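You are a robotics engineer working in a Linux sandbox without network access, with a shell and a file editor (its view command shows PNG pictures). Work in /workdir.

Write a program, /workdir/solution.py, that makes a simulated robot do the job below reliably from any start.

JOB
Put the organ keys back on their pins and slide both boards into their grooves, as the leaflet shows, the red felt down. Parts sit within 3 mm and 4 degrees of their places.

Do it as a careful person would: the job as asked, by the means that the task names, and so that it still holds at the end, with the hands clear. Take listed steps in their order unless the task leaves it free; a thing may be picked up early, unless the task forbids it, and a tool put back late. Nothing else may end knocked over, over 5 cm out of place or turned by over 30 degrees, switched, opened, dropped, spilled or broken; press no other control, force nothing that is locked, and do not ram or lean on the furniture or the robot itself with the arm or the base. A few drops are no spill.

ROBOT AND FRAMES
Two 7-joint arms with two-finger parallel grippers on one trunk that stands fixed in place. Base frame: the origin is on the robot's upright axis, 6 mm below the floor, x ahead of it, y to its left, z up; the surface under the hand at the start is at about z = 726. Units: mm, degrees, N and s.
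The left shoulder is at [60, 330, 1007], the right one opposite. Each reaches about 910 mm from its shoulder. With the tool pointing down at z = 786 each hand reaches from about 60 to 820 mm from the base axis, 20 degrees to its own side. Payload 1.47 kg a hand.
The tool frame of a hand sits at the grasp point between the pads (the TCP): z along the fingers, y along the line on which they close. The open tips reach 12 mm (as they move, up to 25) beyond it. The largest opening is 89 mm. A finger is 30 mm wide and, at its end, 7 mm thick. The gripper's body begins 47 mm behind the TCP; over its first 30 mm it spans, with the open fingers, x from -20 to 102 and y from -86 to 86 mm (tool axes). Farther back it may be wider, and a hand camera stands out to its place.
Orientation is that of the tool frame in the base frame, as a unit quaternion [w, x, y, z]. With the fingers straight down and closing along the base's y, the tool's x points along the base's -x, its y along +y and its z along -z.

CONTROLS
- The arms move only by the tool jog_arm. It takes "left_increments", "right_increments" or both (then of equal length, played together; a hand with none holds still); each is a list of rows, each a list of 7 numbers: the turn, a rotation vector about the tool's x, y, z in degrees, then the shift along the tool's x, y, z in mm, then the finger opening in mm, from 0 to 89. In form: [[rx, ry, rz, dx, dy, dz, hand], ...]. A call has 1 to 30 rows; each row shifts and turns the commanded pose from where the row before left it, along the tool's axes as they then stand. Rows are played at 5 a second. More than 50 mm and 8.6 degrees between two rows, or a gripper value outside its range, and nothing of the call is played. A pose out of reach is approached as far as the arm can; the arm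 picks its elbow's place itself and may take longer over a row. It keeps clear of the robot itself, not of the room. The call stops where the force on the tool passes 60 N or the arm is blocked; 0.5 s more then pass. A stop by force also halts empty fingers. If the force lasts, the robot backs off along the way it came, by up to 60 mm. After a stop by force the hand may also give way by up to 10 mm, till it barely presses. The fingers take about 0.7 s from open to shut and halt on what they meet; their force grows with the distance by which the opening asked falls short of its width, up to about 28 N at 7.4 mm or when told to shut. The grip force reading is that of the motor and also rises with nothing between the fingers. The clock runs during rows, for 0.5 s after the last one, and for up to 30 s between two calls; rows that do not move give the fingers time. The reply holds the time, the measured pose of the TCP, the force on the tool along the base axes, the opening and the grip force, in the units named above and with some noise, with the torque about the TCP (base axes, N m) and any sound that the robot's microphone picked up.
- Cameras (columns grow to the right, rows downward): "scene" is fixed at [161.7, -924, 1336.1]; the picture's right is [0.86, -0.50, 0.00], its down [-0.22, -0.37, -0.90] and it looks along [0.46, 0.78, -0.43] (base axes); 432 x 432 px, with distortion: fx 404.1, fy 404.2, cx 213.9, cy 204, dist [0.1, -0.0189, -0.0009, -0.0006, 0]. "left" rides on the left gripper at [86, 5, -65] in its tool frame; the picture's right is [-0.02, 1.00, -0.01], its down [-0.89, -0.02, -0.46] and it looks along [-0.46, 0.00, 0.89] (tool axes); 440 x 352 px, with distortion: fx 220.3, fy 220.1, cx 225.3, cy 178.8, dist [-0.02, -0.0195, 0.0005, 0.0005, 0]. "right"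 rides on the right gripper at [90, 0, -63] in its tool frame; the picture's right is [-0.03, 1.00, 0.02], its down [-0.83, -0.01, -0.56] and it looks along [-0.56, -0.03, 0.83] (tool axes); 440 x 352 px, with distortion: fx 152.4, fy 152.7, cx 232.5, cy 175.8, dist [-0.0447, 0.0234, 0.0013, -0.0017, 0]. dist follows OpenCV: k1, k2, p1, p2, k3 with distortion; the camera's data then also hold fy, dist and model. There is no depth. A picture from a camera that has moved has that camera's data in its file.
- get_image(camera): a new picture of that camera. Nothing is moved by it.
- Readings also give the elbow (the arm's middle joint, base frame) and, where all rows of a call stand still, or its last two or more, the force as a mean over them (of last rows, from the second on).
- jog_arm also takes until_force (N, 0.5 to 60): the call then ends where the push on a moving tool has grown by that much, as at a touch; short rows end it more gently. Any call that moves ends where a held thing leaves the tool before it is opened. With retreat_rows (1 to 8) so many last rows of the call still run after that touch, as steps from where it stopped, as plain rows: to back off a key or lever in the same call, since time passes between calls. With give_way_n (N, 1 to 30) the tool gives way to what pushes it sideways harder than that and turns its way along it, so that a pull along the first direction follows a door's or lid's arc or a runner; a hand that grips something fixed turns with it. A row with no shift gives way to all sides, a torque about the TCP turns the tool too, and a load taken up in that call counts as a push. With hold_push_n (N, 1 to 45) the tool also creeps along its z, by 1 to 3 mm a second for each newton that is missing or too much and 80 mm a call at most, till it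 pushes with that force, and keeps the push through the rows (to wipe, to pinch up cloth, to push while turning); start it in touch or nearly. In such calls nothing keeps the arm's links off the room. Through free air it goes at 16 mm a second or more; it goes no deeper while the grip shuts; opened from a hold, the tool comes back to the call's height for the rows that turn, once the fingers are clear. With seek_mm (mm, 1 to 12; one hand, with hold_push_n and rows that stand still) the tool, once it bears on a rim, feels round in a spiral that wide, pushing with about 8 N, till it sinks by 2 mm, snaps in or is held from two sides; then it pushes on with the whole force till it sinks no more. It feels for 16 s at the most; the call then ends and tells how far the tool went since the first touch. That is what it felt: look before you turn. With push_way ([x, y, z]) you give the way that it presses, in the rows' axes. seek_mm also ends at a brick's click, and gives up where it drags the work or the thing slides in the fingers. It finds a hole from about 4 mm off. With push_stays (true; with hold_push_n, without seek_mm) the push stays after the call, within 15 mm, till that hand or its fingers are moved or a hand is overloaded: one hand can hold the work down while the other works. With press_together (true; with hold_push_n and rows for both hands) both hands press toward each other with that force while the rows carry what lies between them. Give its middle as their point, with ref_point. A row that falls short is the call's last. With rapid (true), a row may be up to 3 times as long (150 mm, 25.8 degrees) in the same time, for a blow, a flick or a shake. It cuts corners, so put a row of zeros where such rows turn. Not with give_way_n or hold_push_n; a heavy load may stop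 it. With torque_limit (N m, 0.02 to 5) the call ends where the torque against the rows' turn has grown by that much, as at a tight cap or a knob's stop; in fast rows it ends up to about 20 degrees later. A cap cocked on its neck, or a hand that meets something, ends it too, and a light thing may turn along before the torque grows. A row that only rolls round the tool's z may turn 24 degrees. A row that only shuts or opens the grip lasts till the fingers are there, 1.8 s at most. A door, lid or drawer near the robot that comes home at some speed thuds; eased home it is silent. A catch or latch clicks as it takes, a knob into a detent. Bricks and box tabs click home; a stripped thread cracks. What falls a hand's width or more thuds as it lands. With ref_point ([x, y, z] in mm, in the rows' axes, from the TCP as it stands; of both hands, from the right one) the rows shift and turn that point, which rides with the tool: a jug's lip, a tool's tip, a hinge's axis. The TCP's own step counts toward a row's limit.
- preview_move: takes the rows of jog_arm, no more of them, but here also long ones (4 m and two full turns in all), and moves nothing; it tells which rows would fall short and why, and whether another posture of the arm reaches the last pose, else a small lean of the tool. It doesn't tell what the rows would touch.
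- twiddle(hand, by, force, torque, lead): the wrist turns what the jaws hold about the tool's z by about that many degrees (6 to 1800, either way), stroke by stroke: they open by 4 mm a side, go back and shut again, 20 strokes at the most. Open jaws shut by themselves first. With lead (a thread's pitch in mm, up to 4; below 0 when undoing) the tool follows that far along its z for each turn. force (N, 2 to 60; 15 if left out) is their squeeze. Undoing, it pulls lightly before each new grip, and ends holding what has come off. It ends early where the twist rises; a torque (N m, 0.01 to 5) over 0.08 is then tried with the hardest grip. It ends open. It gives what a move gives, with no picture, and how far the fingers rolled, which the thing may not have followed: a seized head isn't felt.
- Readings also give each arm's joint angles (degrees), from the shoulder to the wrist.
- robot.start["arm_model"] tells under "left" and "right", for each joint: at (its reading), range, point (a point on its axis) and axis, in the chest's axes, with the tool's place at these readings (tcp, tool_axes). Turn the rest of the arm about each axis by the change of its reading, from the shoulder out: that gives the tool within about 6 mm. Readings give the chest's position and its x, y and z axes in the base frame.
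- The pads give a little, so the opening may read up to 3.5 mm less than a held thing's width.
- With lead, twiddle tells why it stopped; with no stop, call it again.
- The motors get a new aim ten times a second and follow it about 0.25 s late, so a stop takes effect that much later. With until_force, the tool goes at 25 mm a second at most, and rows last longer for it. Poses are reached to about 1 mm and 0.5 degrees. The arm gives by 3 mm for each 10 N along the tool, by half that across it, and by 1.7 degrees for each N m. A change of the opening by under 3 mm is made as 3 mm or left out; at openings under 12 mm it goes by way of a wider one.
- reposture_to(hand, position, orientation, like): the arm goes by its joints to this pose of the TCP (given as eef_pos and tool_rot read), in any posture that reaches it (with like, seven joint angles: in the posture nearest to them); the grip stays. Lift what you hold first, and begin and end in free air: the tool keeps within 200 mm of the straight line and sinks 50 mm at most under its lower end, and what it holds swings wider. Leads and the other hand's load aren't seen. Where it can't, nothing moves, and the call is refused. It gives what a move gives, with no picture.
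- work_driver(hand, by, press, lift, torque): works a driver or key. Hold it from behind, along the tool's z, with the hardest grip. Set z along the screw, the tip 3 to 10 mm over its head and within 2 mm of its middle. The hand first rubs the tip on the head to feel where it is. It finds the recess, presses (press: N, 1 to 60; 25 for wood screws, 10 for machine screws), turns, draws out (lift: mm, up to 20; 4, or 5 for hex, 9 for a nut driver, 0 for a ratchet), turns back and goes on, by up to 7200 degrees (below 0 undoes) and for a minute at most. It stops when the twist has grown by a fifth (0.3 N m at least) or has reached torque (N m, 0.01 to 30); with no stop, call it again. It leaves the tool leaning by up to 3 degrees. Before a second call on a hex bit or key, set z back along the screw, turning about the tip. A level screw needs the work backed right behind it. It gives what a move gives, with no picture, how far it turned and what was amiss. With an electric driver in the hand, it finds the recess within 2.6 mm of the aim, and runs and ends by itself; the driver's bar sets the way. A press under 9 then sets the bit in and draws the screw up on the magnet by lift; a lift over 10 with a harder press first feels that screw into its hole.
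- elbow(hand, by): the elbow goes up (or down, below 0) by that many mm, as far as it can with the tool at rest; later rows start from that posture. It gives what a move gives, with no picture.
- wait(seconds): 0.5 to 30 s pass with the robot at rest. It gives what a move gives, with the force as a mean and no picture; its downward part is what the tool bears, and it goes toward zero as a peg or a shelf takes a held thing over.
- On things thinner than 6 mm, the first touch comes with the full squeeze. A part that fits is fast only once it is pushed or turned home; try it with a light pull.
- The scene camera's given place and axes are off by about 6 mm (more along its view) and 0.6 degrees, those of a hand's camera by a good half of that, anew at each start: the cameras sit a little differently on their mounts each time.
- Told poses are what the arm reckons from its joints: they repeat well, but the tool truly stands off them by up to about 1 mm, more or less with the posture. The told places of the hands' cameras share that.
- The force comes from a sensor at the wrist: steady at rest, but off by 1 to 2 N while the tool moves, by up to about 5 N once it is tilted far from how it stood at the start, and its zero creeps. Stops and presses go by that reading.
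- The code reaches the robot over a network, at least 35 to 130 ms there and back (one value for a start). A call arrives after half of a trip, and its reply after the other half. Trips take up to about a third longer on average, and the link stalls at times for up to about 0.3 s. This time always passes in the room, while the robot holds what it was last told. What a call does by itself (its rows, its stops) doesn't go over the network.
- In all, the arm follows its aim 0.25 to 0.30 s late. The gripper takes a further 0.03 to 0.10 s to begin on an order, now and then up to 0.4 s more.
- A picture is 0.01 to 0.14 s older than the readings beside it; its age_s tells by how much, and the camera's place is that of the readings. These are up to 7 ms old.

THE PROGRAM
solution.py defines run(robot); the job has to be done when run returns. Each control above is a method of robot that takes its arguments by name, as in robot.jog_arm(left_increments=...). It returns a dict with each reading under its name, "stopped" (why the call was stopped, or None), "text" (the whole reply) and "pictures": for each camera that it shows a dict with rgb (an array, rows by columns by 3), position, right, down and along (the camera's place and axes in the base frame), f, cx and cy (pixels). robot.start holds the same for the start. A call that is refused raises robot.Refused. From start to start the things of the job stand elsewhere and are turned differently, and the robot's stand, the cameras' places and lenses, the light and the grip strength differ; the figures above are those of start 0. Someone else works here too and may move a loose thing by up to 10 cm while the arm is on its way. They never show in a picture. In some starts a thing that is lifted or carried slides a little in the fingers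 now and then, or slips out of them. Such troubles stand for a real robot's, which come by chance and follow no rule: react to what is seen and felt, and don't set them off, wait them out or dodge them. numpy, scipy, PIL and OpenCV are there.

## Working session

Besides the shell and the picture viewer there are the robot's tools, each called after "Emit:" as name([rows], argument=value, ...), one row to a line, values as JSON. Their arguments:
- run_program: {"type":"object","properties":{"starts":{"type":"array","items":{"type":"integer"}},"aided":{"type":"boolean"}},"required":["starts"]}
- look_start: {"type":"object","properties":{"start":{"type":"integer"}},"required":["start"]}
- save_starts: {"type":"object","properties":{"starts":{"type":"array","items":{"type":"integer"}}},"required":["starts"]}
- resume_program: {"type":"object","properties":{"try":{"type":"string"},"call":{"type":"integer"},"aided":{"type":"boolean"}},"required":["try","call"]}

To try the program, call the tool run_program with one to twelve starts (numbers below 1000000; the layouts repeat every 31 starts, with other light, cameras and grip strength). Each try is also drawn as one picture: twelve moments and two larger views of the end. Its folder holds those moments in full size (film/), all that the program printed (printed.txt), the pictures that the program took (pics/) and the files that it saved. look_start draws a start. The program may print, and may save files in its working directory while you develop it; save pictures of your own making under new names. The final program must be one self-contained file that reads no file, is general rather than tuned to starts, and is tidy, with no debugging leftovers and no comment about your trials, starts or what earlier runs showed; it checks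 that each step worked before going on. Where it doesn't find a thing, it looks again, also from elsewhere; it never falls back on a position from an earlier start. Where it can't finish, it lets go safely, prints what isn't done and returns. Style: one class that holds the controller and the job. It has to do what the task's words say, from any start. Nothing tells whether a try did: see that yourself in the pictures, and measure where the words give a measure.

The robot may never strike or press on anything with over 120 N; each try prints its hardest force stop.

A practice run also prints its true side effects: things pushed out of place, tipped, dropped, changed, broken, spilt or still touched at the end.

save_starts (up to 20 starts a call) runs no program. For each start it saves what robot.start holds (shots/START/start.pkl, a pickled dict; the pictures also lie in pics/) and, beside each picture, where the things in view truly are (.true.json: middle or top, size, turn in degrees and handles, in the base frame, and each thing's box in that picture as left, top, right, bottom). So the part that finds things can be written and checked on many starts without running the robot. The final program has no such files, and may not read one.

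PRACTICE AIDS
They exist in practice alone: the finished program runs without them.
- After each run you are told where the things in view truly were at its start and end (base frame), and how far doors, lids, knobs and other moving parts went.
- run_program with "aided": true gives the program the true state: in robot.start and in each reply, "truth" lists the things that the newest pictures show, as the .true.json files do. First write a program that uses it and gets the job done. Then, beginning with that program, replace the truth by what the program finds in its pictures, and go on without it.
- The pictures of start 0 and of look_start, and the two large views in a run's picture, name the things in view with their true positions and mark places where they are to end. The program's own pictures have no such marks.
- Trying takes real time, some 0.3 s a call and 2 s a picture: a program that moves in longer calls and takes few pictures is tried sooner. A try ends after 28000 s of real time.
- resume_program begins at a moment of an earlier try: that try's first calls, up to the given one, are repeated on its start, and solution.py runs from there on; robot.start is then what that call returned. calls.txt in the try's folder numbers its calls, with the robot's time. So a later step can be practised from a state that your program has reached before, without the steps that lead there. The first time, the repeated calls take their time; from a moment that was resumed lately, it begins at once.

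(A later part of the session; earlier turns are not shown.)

View /workdir/tmp/a.png

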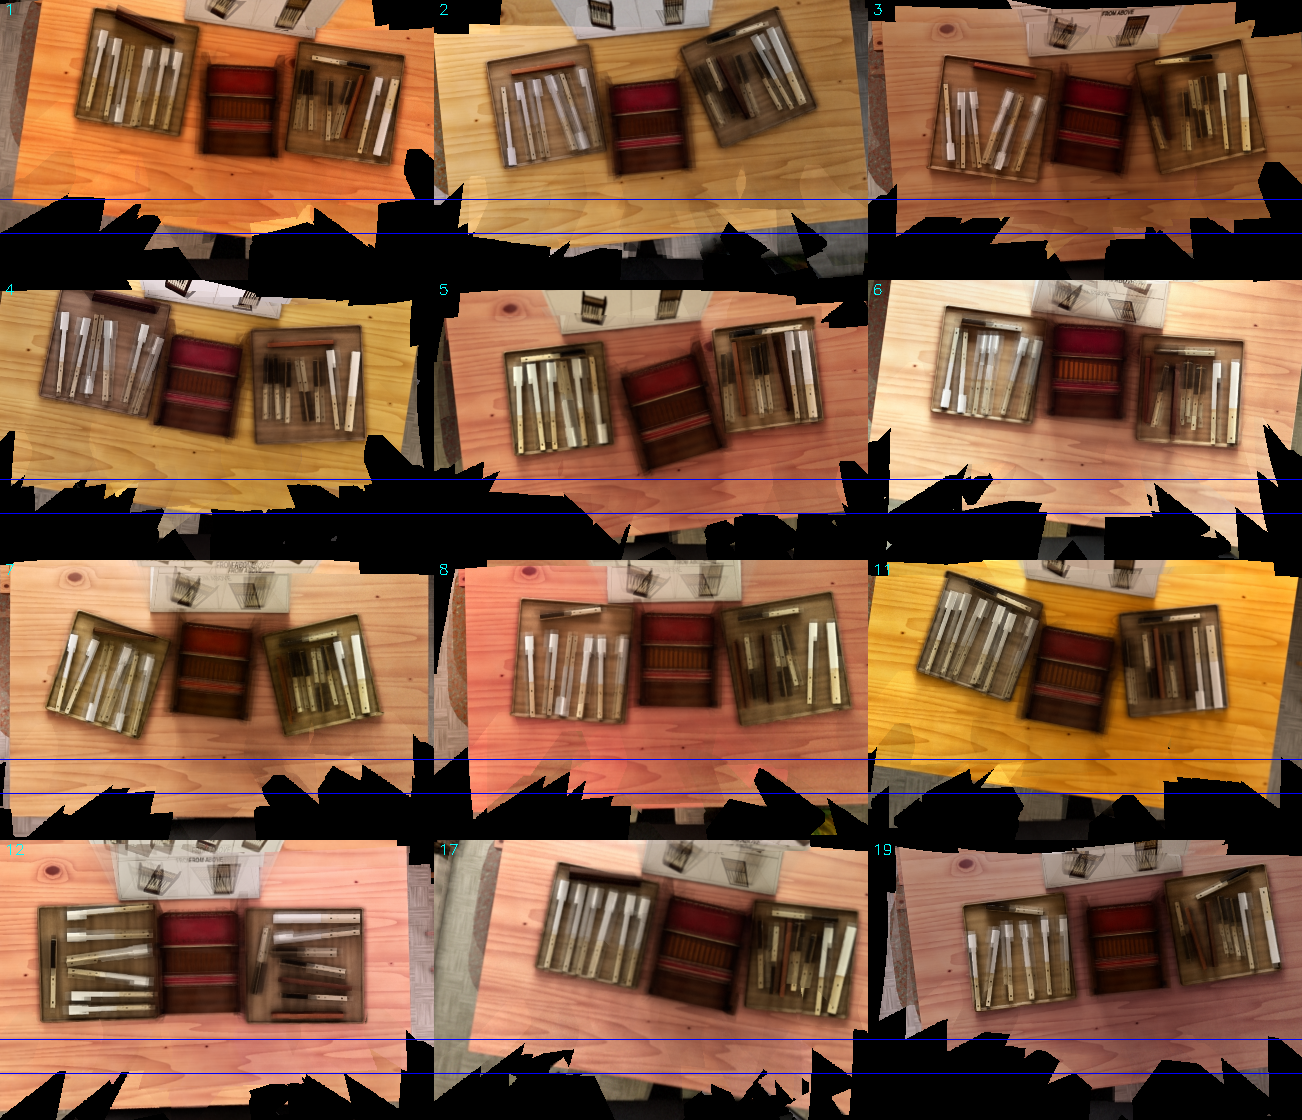

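```bash
cd /workdir && wc -l src/*.py && cat src/a_geometry.py src/b_models.py
```

```text
   44 src/a_geometry.py
  277 src/b_models.py
  126 src/c_parts.py
  522 src/d_job.py
   45 src/z_dev.py
 1014 total
"""Puts the organ keys on their pins and slides both boards into their grooves.

The frame, the keys and the boards are modelled as sets of boxes. They are found in
top-down projections of the hand cameras' pictures and then measured by fitting the
models' edges to those pictures. Lengths are in mm and angles in degrees; poses are
4 x 4 matrices in the base frame.
"""
from itertools import product
from types import SimpleNamespace

import cv2
import numpy as np
from numpy.linalg import inv, norm
from scipy.optimize import linear_sum_assignment
from scipy.spatial.transform import Rotation

SIDE = {"left": 1, "right": -1}
DOWN = np.diag([1.0, -1.0, -1.0, 1.0])


def shift(x=0.0, y=0.0, z=0.0):
    pose = np.eye(4)
    pose[:3, 3] = x, y, z
    return pose


def turn(heading=0.0, roll=0.0, pitch=0.0):
    """Turns about z, then about the new x, then raises that x by the pitch."""
    pose = np.eye(4)
    pose[:3, :3] = Rotation.from_euler("ZXY", (heading, roll, -pitch), degrees=True).as_matrix()
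    return pose


def angles(pose):
    """Heading, roll and pitch of a pose."""
    return Rotation.from_matrix(pose[:3, :3]).as_euler("ZXY", degrees=True) * (1, 1, -1)


def step_of(six):
    return shift(*six[:3]) @ turn(*six[3:6])


def apply(pose, points):
    return np.asarray(points) @ pose[:3, :3].T + pose[:3, 3]


# ---------------------------------------------------------------- the things

# Nominal sizes; the true ones differ by a common scale. The frame's axes: x to the rear,
# y to the left, z up from the table. A key has the x of its place and its holes on y = 0.
WALNUT, PALLET, FELT, BRASS = (55, 25, 15), (90, 45, 20), (125, 22, 30), (60, 22, 12)
CREAM, WHITE, BLACK = (205, 180, 135), (230, 225, 215), (10, 8, 8)
CHERRY, ROSEWOOD = (135, 60, 28), (70, 30, 18)
PIN_X, PIN_TOP, FELT_TOP, TRAY_FLOOR = (53.3, 113.3), 57.3, 29.5, 6.0
PIN_Y = {"C": 87.29, "C#": 73.86, "D": 58.75, "D#": 43.64, "E": 30.21, "F": 16.79, "F#": 3.36,
         "G": -10.07, "G#": -23.5, "A": -36.93, "A#": -50.36, "B": -63.79, "C'": -82.25}
# White keys: half the tail's width, and how far the head is set off to the left.
WHITE_KEYS = {"C": (6.25, -4.95), "D": (7.9, 0), "E": (6.25, 4.95), "F": (6.25, -4.95),
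              "G": (6.25, -1.68), "A": (6.25, 1.68), "B": (6.25, 4.95), "C'": (11.2, 0)}
# Boards: x of the groove, z of its floor and of its mouth, and the board's height.
BOARDS = {"front board": (-122.5, 20.7, 48, 22), "stop board": (35.2, 49, 74, 36)}
LEAFLET_ORDER = ["C#", "D#", "F#", "G#", "A#", *WHITE_KEYS, *BOARDS]


def blocks_of(name):
    """The boxes of a thing, each as (x0, x1, y0, y1, z0, z1, colour)."""
    if name == "front board":
        return [(-102.5, 102.5, -6, 6, 0, 22, CHERRY)]
    if name == "stop board":
        return [(-102.5, 102.5, -6, 6, 0, 36, ROSEWOOD)]
    if name in PIN_Y:
        holes = [(x - 2.75, x + 2.75, -1.9, 1.9, -0.02, 16.02, BLACK) for x in PIN_X]
        if name not in WHITE_KEYS:
            return holes + [(-61.7, 127.2, -6.25, 6.25, 0, 16, CREAM), (-57.4, 24.4, -5, 5, 16, 29, BLACK)]
        half, offset = WHITE_KEYS[name]
        head = (-113.3, -63.1, offset - 11.2, offset + 11.2)
        return holes + [(-63.1, 127.1, -half, half, 0, 16, CREAM), (*head, 0, 16, CREAM),
                        (-63.1, 27.3, -half, half, 16, 17.5, WHITE), (*head, 16, 17.5, WHITE)]
    blocks = [(-136.7, 136.5, -112.8, 112.8, 0, 20.7, WALNUT)]
    for x0, x1, rim in (43, 124.8, 3), (-57.3, -33, 2.6):
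        blocks += [(x0, x1, -94.8, 94.8, 20.7, 27.6, CREAM), (x0 + rim, x1 - rim, -94.8, 94.8, 27.6, FELT_TOP, FELT)]
    for x0, x1, inner, top in ((-136.5, -129.3, 95, 48), (-129.3, -115.7, 103.3, 48), (-115.7, 42, 95, 48),
                               (15.3, 28.4, 95, 74), (28.4, 42, 103.3, 74), (42, 136.5, 95, 74)):
        blocks += [(x0, x1, y0, y1, 20.7, top, WALNUT) for y0, y1 in ((inner, 112.6), (-112.6, -inner))]
    for y in PIN_Y.values():
        blocks += [(x - 1.2, x + 1.2, y - 1.5, y + 1.5, FELT_TOP, PIN_TOP - 2, BRASS) for x in PIN_X]
        blocks.append((-25, 27.2 + 0.06 * y, y - 4, y + 4, 20.7, 22, PALLET))
    return blocks


def seat_of(name, scale):
    """Where a part belongs, in the frame's axes."""
    if name in BOARDS:
        return shift(BOARDS[name][0] * scale, 0, BOARDS[name][1] * scale) @ turn(90)
    return shift(0, PIN_Y[name] * scale, FELT_TOP * scale)


def make_body(name, scale, pose):
    """A thing's boxes, their colours, and points with directions along their edges."""
    blocks = blocks_of(name)
    boxes = scale * np.array([block[:6] for block in blocks]).reshape(-1, 3, 2)
    points, directions = [], []
    for box, axis, first, second in product(boxes, range(3), (0, 1), (0, 1)):
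        length = box[axis, 1] - box[axis, 0]
        count = int(np.sqrt(length) + length / 20 - 1) if length > 6 else int(length > 3.3)
        count += 3 * (axis == 1 and length > 6 and name != "frame")
        for share in (np.arange(count) + 0.7) / (count + 0.4):
            points.append(np.roll([box[axis, 0] + share * length, box[axis - 2, first], box[axis - 1, second]], axis))
            directions.append(np.eye(3)[axis])
    return SimpleNamespace(name=name, pose=pose, boxes=boxes, colours=np.array([block[6] for block in blocks], float),
                           points=np.array(points), directions=np.array(directions),
                           low=boxes[:, :, 0].min(0), high=boxes[:, :, 1].max(0))


def moved_boxes(pose, boxes):
    """Boxes after a shift and quarter turns."""
    return np.sort(apply(pose, boxes.transpose(0, 2, 1)), 1).transpose(0, 2, 1)


def join(frame, part, seat):
    """Makes a seated part a piece of the frame. It has play lengthwise, so only its long edges count."""
    points = apply(seat, part.points[part.directions[:, 0] == 1][::2])
    frame.points = np.r_[frame.points, points]
    frame.directions = np.r_[frame.directions, np.tile(seat[:3, 0], (len(points), 1))]
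    frame.boxes, frame.colours = np.r_[frame.boxes, moved_boxes(seat, part.boxes)], np.r_[frame.colours, part.colours]
    frame.high = frame.boxes[:, :, 1].max(0)


def first_hit(eye, targets, bodies):
    """Colour (NaN for none) of what each ray meets first, and how far on to its target."""
    colour, share = np.full(targets.shape, np.nan), np.full(len(targets), np.inf)

    def crossing(origin, rays, boxes):
        with np.errstate(divide="ignore", invalid="ignore"):
            low, high = ((boxes[:, :, i] - origin).T[:, None] / rays.T[:, :, None] for i in (0, 1))
        entries = np.minimum(low, high)
        entry = entries.max(0)
        return np.where((entry > 0) & (entry < np.maximum(low, high).min(0)), entry, np.inf), entries

    for body in bodies:
        local = inv(body.pose)
        origin, rays = apply(local, eye), (targets - eye) @ local[:3, :3].T
        near = np.flatnonzero(crossing(origin, rays, np.array([[body.low, body.high]]).transpose(0, 2, 1))[0][:, 0] < share)
        entry, entries = crossing(origin, rays[near], body.boxes)
        hit = np.flatnonzero(entry.min(1) < share[near])
        box = entry[hit].argmin(1)
        upward = np.abs(body.pose[2, entries[:, hit, box].argmax(0)])
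        colour[near[hit]] = body.colours[box] * (0.55 + 0.45 * upward)[:, None]
        share[near[hit]] = entry[hit, box]
    return colour, share


def tip_length(opening):
    """How far the fingertips reach beyond the TCP."""
    return np.interp(opening, (14, 30, 60, 89), (25.2, 24.6, 20.5, 12.5))


# ---------------------------------------------------------------- vision

def camera_of(view):
    return view.told @ view.trim


def project(view, points):
    local = apply(inv(camera_of(view)), points)
    x, y = (local[..., i] / np.maximum(local[..., 2], 5) for i in (0, 1))
    k1, k2, p1, p2, k3 = view.dist
    r2 = np.minimum(x * x + y * y, view.widest)
    gain = 1 + r2 * (k1 + r2 * (k2 + r2 * k3))
    bent = np.stack([x * gain + 2 * p1 * x * y + p2 * (r2 + 2 * x * x),
                     y * gain + 2 * p2 * x * y + p1 * (r2 + 2 * y * y)], -1)
    return bent * view.focal + view.centre


def sample(image, pixels, how=cv2.INTER_LINEAR):
    grid = np.clip(pixels, -9, 9999).astype(np.float32)
    if not grid.size:
        return np.zeros(pixels.shape[:-1] + image.shape[2:])
    return cv2.remap(image, grid.reshape(len(grid), -1, 2), None, how).reshape(pixels.shape[:-1] + image.shape[2:])


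def told_camera(picture):
    pose = shift(*picture["position"])
    pose[:3, :3] = np.transpose([picture[axis] for axis in ("right", "down", "along")])
    return pose


def make_view(picture, trim, tool, opening):
    """A picture with its camera, and a mask of what the gripper leaves free in it."""
    focal = np.array([picture["f"], picture.get("fy", picture["f"])])
    centre = np.array([picture["cx"], picture["cy"]])
    view = SimpleNamespace(rgb=np.float32(picture["rgb"]), told=told_camera(picture),
                           trim=trim, focal=focal, centre=centre, dist=picture.get("dist", np.zeros(5)),
                           widest=1.3 * np.sum((centre / focal) ** 2))
    view.free = np.pad(np.ones(np.subtract(view.rgb.shape[:2], 2), np.float32), 1)
    half, tip = opening / 2, tip_length(opening)
    outlines = [(16, [(half, tip + 1), (half + 9, tip + 1), (half + 19, tip - 42), (half, tip - 42)]),
                (16, [(half, tip - 42), (half + 22, tip - 35), (86, -50), (half, -60)]),
                (38, [(0, -47), (48, -47), (48, -70), (0, -70)])]
    for (depth, outline), side in product(outlines, (1, -1)):
        pixels = project(view, apply(tool, [(x, side * y, z) for x in (-depth, depth) for y, z in outline]))
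        cv2.fillConvexPoly(view.free, cv2.convexHull(np.int32(pixels)), 0)
    view.free = cv2.erode(view.free, np.ones((7, 7)))
    return view


def match_edges(view, body, others, reach):
    """Pairs the body's visible edge points with picture edges up to `reach` pixels off."""
    eye = camera_of(view)[:3, 3]
    points = apply(body.pose, body.points)
    seen = np.flatnonzero(sample(view.free, project(view, points)) > 0.9)
    points, directions = points[seen], body.directions[seen] @ body.pose[:3, :3].T
    across = np.cross(points - eye, directions)
    slant = norm(across, axis=1) / norm(points - eye, axis=1)
    across /= norm(across, axis=1, keepdims=True) + 1e-9
    (before, near), (after, far) = (first_hit(eye, points + k * across, [body, *others]) for k in (-0.1, 0.1))
    expected = after - before
    visible = (np.abs(np.minimum(near, far) - 1) < 0.004) & ~(norm(expected, axis=1) < 5) & (slant > 0.3)
    points, directions, expected = points[visible], directions[visible], expected[visible]

    pixels = project(view, points)
    along = project(view, points + 0.1 * directions) - pixels
    along /= norm(along, axis=1, keepdims=True) + 1e-9
    normals = along @ [[0, 1], [-1, 0]]
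    offsets = np.arange(-reach - 1, reach + 1.1, 0.5)
    line = pixels[:, None] + offsets[:, None] * normals[:, None]
    rgb = cv2.GaussianBlur(view.rgb, (0, 0), max(0.6, reach / 6))
    profile = sum(sample(rgb, line + k * along[:, None], cv2.INTER_CUBIC) for k in (-1.2, 0, 1.2)) / 3
    change = (profile[:, 2:] - profile[:, :-2]) * 8 / np.sqrt(profile.mean((1, 2), keepdims=True).clip(0) + 15)
    slope = norm(2 * change - change.mean(2, keepdims=True), axis=2) * ~(np.sum(change * expected[:, None], 2) < 0)
    left, middle, right = slope[:, :-2], slope[:, 1:-1], slope[:, 2:]
    peaks = middle * ((middle >= left) & (middle > right))
    places = offsets[2:-2] + 0.25 * (right - left) / np.maximum(2 * middle - left - right, 1e-3)
    best = np.arange(len(peaks)), np.argmax(np.sqrt(peaks) * np.exp(-1.2 * (offsets[2:-2] / reach) ** 2), 1)
    return SimpleNamespace(view=view, points=body.points[seen[visible]], normals=normals, expected=expected,
                           directions=body.directions[seen[visible]],
                           pixels=pixels + places[best][:, None] * normals,
                           weights=np.clip((peaks[best] - 3) / 13, 0, 1))


def fit(body, views, others, adjust, spread, reaches):
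    """Robust least squares of the body's edges over the unknowns that `adjust` applies.

    `spread` is how far each unknown is expected to lie from zero. Returns the share of the
    visible edges that the pictures bear out.
    """
    spread = np.array(spread, float)
    unknowns = np.zeros(len(spread))

    def errors(values):
        adjust(values * spread)
        return np.concatenate([np.sum((project(m.view, apply(body.pose, m.points)) - m.pixels) * m.normals, 1)
                               for m in matches])

    for reach in reaches:
        matches = [match_edges(view, body, others, reach) for view in views]
        strength = np.concatenate([m.weights for m in matches])
        error = errors(unknowns)
        slopes = np.transpose([(errors(unknowns + 1e-3 * unit) - error) * 1e3 for unit in np.eye(len(spread))])
        step = np.zeros(len(spread))
        for width in reach * np.geomspace(0.8, 0.25, 12):
            weighted = slopes.T * strength / (1 + ((error + slopes @ step) / width) ** 2) ** 1.5
            step = np.linalg.solve(weighted @ slopes + np.eye(len(spread)), -weighted @ error - unknowns)
        unknowns += step
        error = errors(unknowns)
    body.matches = matches
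    return np.sum(np.sqrt(strength) / (1 + (error / 0.8) ** 2) ** 2) / (len(error) + 10)


def fit_pose(body, views, others, spread, reaches=(4, 3, 2)):
    """Fits the pose about the body's middle; `spread` is for x, y, z, heading, roll and pitch."""
    middle = shift(*(body.low + body.high) / 2)
    start = body.pose @ middle

    def adjust(values):
        body.pose = start @ step_of(values) @ inv(middle)

    return fit(body, views, others, adjust, spread, reaches)


def support_in(view, body, others):
    """How well one picture bears out the body as it stands."""
    return fit(body, [view], others, lambda values: None, [1], [2])


def plan_view(view, middle, height, size, grain):
    """The picture as seen from above on a level plane: colours, mask and the points shown."""
    steps = np.arange(-size / 2, size / 2 + 0.1, grain)
    points = np.stack(np.meshgrid(middle[0] + steps, middle[1] + steps, [height]), -1)[:, :, 0]
    pixels = project(view, points)
    return sample(view.rgb, pixels), sample(view.free, pixels), points


def turned(image, heading):
    """A plan view turned so that its rows run along the heading."""
    size = len(image)
    return cv2.warpAffine(np.float32(image), cv2.getRotationMatrix2D(((size - 1) / 2,) * 2, float(heading), 1), (size, size))


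def spot_frame(view, frame, table, scales, middle, size, headings):
    """Best match of the frame's inside, with the parts fitted so far: (score, pose, scale)."""

    def features(rgb):
        red, green, blue = np.moveaxis(np.sqrt(rgb), 2, 0)
        both = np.float32(np.dstack([red + green + blue, 3 * (red - 1.5 * green)]))
        return cv2.GaussianBlur(both, (0, 0), 1) - 0.8 * cv2.GaussianBlur(both, (0, 0), 6)

    colours, free, points = plan_view(view, middle, table + FELT_TOP, size, 3)
    colours, patterns, found = features(colours), [], []
    for scale in scales:
        grid = np.stack(np.meshgrid(np.arange(-127, 128), np.arange(-106, 107), [FELT_TOP]), -1)[:, :, 0] / scale
        drawn = first_hit(apply(frame.pose, (0, 0, 1e5)), apply(frame.pose, grid.reshape(-1, 3)), [frame])[0].reshape(grid.shape)
        patterns.append((scale, features(cv2.resize(np.nan_to_num(drawn, nan=30), (85, 71), interpolation=cv2.INTER_AREA))))
    for heading in headings:
        image, places = turned(colours, heading), turned(points, heading)[35:-35, 42:-42]
        shown = cv2.blur(turned(free, heading), (85, 71))[35:-35, 42:-42]
        for scale, pattern in patterns:
            scores = cv2.matchTemplate(image, pattern, cv2.TM_CCOEFF_NORMED) * np.minimum(shown / 0.7, 1)
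            _, score, _, (column, row) = cv2.minMaxLoc(scores)
            found.append((score, shift(*places[row, column, :2], table) @ turn(heading), scale))
    return max(found, key=lambda match: match[0])
```

```bash
cd /workdir && cat src/c_parts.py src/z_dev.py build.sh
```

```text
def spot_holes(view, height, scale):
    """Poses of keys that would explain pairs of dark holes in a bright, even strip."""
    colours, free, points = plan_view(view, camera_of(view)[:2, 3], height, 560, 1)
    grey = colours.mean(2)
    smooth = cv2.GaussianBlur(grey, (0, 0), 1.7)
    xx, yy, xy = (cv2.Sobel(smooth, -1, *order, scale=0.25) for order in ((2, 0), (0, 2), (1, 1)))
    dip = ((xx + yy) / 2 - np.hypot((xx - yy) / 2, xy)) / (cv2.dilate(smooth, np.ones((9, 9))) + 60) * (free > 0.9)
    rows, columns = np.nonzero((dip > 0.003) & (dip == cv2.dilate(dip, np.ones((7, 7)))))
    spots = np.c_[columns, rows]
    spacing = (PIN_X[1] - PIN_X[0]) * scale
    found = []
    for i, j in np.argwhere(np.triu(np.abs(norm(spots[:, None] - spots, axis=2) - spacing) < 4)):
        way = spots[j] - spots[i]
        strip = sample(grey, spots[i] + np.linspace(0.13, 0.87, 15)[:, None] * way)
        beyond = sample(grey, spots[i] + np.array([[-0.12], [1.12]]) * way)
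        depth = min(strip.min(), beyond.min()) - max(grey[rows[i], columns[i]], grey[rows[j], columns[j]])
        score = (depth - 0.5 * np.ptp(strip)) / (strip.mean() + 60)
        if score > 0.15:
            middle = (points[rows[i], columns[i]] + points[rows[j], columns[j]]) / 2
            found.append((score, shift(*middle) @ turn(np.degrees(np.arctan2(way[1], way[0])))))
    return sorted(found, key=lambda match: -match[0])


def spot_bars(views, height, length, known):
    """Poses of the strips of this length that stand out most, apart from the known things."""
    middle = np.mean([camera_of(view)[:3, 3] for view in views], 0)
    total, count = 0, 0
    for view in views:
        colours, free, points = plan_view(view, middle, height, 700, 2.5)
        eye, logs = camera_of(view)[:3, 3], np.log(colours + 10)
        unexplained = first_hit(eye, points.reshape(-1, 3), known)[1].reshape(free.shape) > 2
        weight = cv2.erode(free * unexplained, np.ones((3, 3))) * ((eye[2] - height) / norm(points - eye, axis=2)) ** 4
        total = total + weight[..., None] * np.dstack([logs[..., 0] - logs[..., 1], logs.mean(2)])
        count = count + weight
    shown = np.minimum(count / 0.1, 1)
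    layers = np.dstack([total * (shown / (count + 1e-6))[..., None], shown])
    piece, found = round(length / 15), []
    for heading in np.arange(0, 180, 2):
        strip = cv2.blur(turned(layers, heading), (piece, 3))
        colour = strip[..., :2] / (strip[..., 2:] + 1e-6)
        contrast = 0
        for k in 6, -6:
            excess, sure = colour - np.roll(colour, k, 0), np.minimum(2 * np.roll(strip[..., 2], k, 0), 1)
            standing = np.clip(np.maximum(excess[..., 0], 0.12 * np.abs(excess[..., 1])), 0, 0.3)
            contrast = contrast + np.log(0.02 + strip[..., 2] * (sure * standing + (1 - sure) * 0.04))
        scores = sum(np.roll(contrast, round(k * piece), 1) for k in np.arange(-2.5, 3))
        places = turned(points, heading)
        for _ in range(2):
            _, score, _, (column, row) = cv2.minMaxLoc(scores)
            found.append((score, shift(*places[row, column]) @ turn(heading)))
            scores[max(row - 4, 0):row + 5] = -np.inf
    best = []
    for _, pose in sorted(found, key=lambda match: -match[0]):
        if all(np.any(np.abs((inv(other) @ pose)[:2, 3]) > (70, 12)) for other in best):
            best.append(pose)
    return best[:4]


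def best_views(views, body, count):
    """The views that show most of the body, from near."""
    points = apply(body.pose, body.points)
    return sorted(views, key=lambda view: -sample(view.free, project(view, points)).mean() ** 2
                  / norm(camera_of(view)[:3, 3] - body.pose[:3, 3]))[:count]


# ---------------------------------------------------------------- the arms

def six_of(tool):
    """A tool pose as x, y, z, heading, roll, pitch; all angles zero is straight down, camera ahead."""
    return np.r_[tool[:3, 3], angles(tool @ DOWN)]


def from_shoulder(hand, point):
    return point - (60, 330 * SIDE[hand], 1007)


def spare_reach(hand, tool):
    wrist = from_shoulder(hand, apply(tool, (0, 0, -247)))
    along = wrist @ tool[:3, 2]
    return 648 - np.hypot(along, norm(wrist - along * tool[:3, 2]) - 76)


def within_reach(hand, tool):
    """The pose, drawn toward the shoulder if the arm would fall short of it."""
    for _ in range(200):
        if spare_reach(hand, tool) < 5:
            away = from_shoulder(hand, tool[:3, 3])[:2]
            tool = shift(*-3 * away / norm(away)) @ tool
    return tool


def strain(hand, tool):
    """A cost for stretching the arm and twisting its wrist; infinite beyond their limits."""
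    away, spare = from_shoulder(hand, tool[:3, 3]), spare_reach(hand, tool)
    twist = abs(np.degrees(np.arctan2(tool[1, 0], tool[0, 0]) - np.arctan2(away[1], away[0])))
    if spare < 8 or twist > 145:
        return np.inf
    return max(35 - spare, 0) / 8 + max(twist - 110, 0) / 15


def finger_points(opening):
    """Points on the outside of the fingers and the gripper's body, in the tool frame."""
    half, tip = opening / 2, tip_length(opening)
    points = [(x, half + y, tip - z) for x in (-15, -5, 5, 15) for y, z in product((0, 3.7, 7.5), (0, 7, 15))]
    points += [(x, half + y, tip - z) for x in (-9, 0, 9) for y, z in ((10.5, 8), (13.5, 8), (13.5, 20), (19, 37))]
    points += [(x, 60, -36) for x in (-15, 15)]
    points += [(x, y, -47) for x in (-20, 40, 100) for y in (0, 40)]
    return np.r_[points, np.multiply(points, (1, -1, 1))]


def clearance(points, bodies):
    """Least distance from the points to the bodies; negative if one lies inside."""
    least = np.inf
    for body in bodies:
        local = apply(inv(body.pose), points)
        local = local[np.all((local > body.low - 20) & (local < body.high + 20), 1), None]
        outside = np.maximum(body.boxes[:, :, 0] - local, local - body.boxes[:, :, 1])
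        least = outside.max(2).min(initial=least)
    return least


def shape_of(name):
    """Keys of one shape can take each other's places."""
    return name if name in BOARDS else WHITE_KEYS.get(name, "black")


import pickle, traceback, time
np.set_printoptions(precision=2, suppress=True, linewidth=250)
_S = dict(n=0, calls=0, job=None, shots=[], t=time.time())
def log(*a):
    a = [round(float(x), 2) if isinstance(x, (float, np.floating)) else ' '.join(str(x).split()).replace('[ ', '[') for x in a]
    with open('log.txt', 'a') as f: print(f"{_S['calls']}", *a, file=f)
def shot(job, view, tag):
    v = dict(vars(view)); v['rgb'] = np.uint8(v['rgb']); v['free'] = np.uint8(v['free']); v['trim'] = v['trim'].copy()
    _S['shots'].append(dict(tag=tag, call=_S['calls'], view=v, scale=job.scale, hand=job.hand, tool=job.tool(), table=job.table, nfit=0, fitted=list(job.fitted), held=job.held is not None,
                            bodies=[(b.name, b.pose.copy()) for b in (job.scene() if job.frame else []) + ([job.held] if job.held else [])]))
    log('shot', len(_S['shots']) - 1, tag)
class _Spy:
    def __init__(s, r): s.r = r; s.start = r.start; s.Refused = r.Refused
    def __getattr__(s, n):
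        def f(**kw):
            _S['calls'] += 1; r = getattr(s.r, n)(**kw)
            extra = {k: v for k, v in r.items() if 'sound' in k or 'hear' in k or 'mic' in k}
            if extra: log('SOUND', extra)
            return r
        return f
class _Job(OrganFitter):
    def look(s, *a, **k):
        v = super().look(*a, **k); shot(s, v, 'look'); return v
def _restore(robot, st):
    pics = {h: robot.r.get_image(camera=h)['pictures'][h] for h in SIDE}
    robot.start = dict(robot.start, pictures=pics)
    job = _Job(robot)
    job.scale, job.table, job.hand = st['scale'], st['table'], st['hand']
    job.trim.update(st['trim'])
    B = [make_body(n, job.scale, p) for n, p in st['bodies']]
    if st['held']:
        job.held = B.pop(); job.grip = inv(st['tool']) @ job.held.pose
    job.frame, job.loose, job.fitted = B[0], B[1 + st["nfit"]:], list(st.get("fitted") or [b.name for b in B[1:1 + st["nfit"]]])
    for n in job.fitted: join(job.frame, make_body(n, job.scale, np.eye(4)), seat_of(n, job.scale))
    job.opening = {h: min(89, job.reading[h + '_grip_width']) for h in SIDE}
    if st['held']: job.opening[job.hand] = 0
    return job
def run(robot):
    job = _restore(_Spy(robot), _S['state']) if 'state' in _S else _Job(_Spy(robot))
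    try: exp(job) if 'exp' in globals() else job.work() if 'state' in _S else job.run()
    except Exception: log(traceback.format_exc()); print("EXC")
    log('END clock', job.reading['clock'], 'real', time.time() - _S['t'], 'cpu', time.process_time())
    pickle.dump(_S['shots'], open('shots.pkl', 'wb'))
#!/bin/bash
# build.sh dev|final
cd /workdir
if [ "$1" = final ]; then cat src/[a-y]_*.py | grep -v '#dbg' > solution.py; else cat src/[a-z]_*.py > solution.py; fi
python3 -c "import solution" && wc -l solution.py
```

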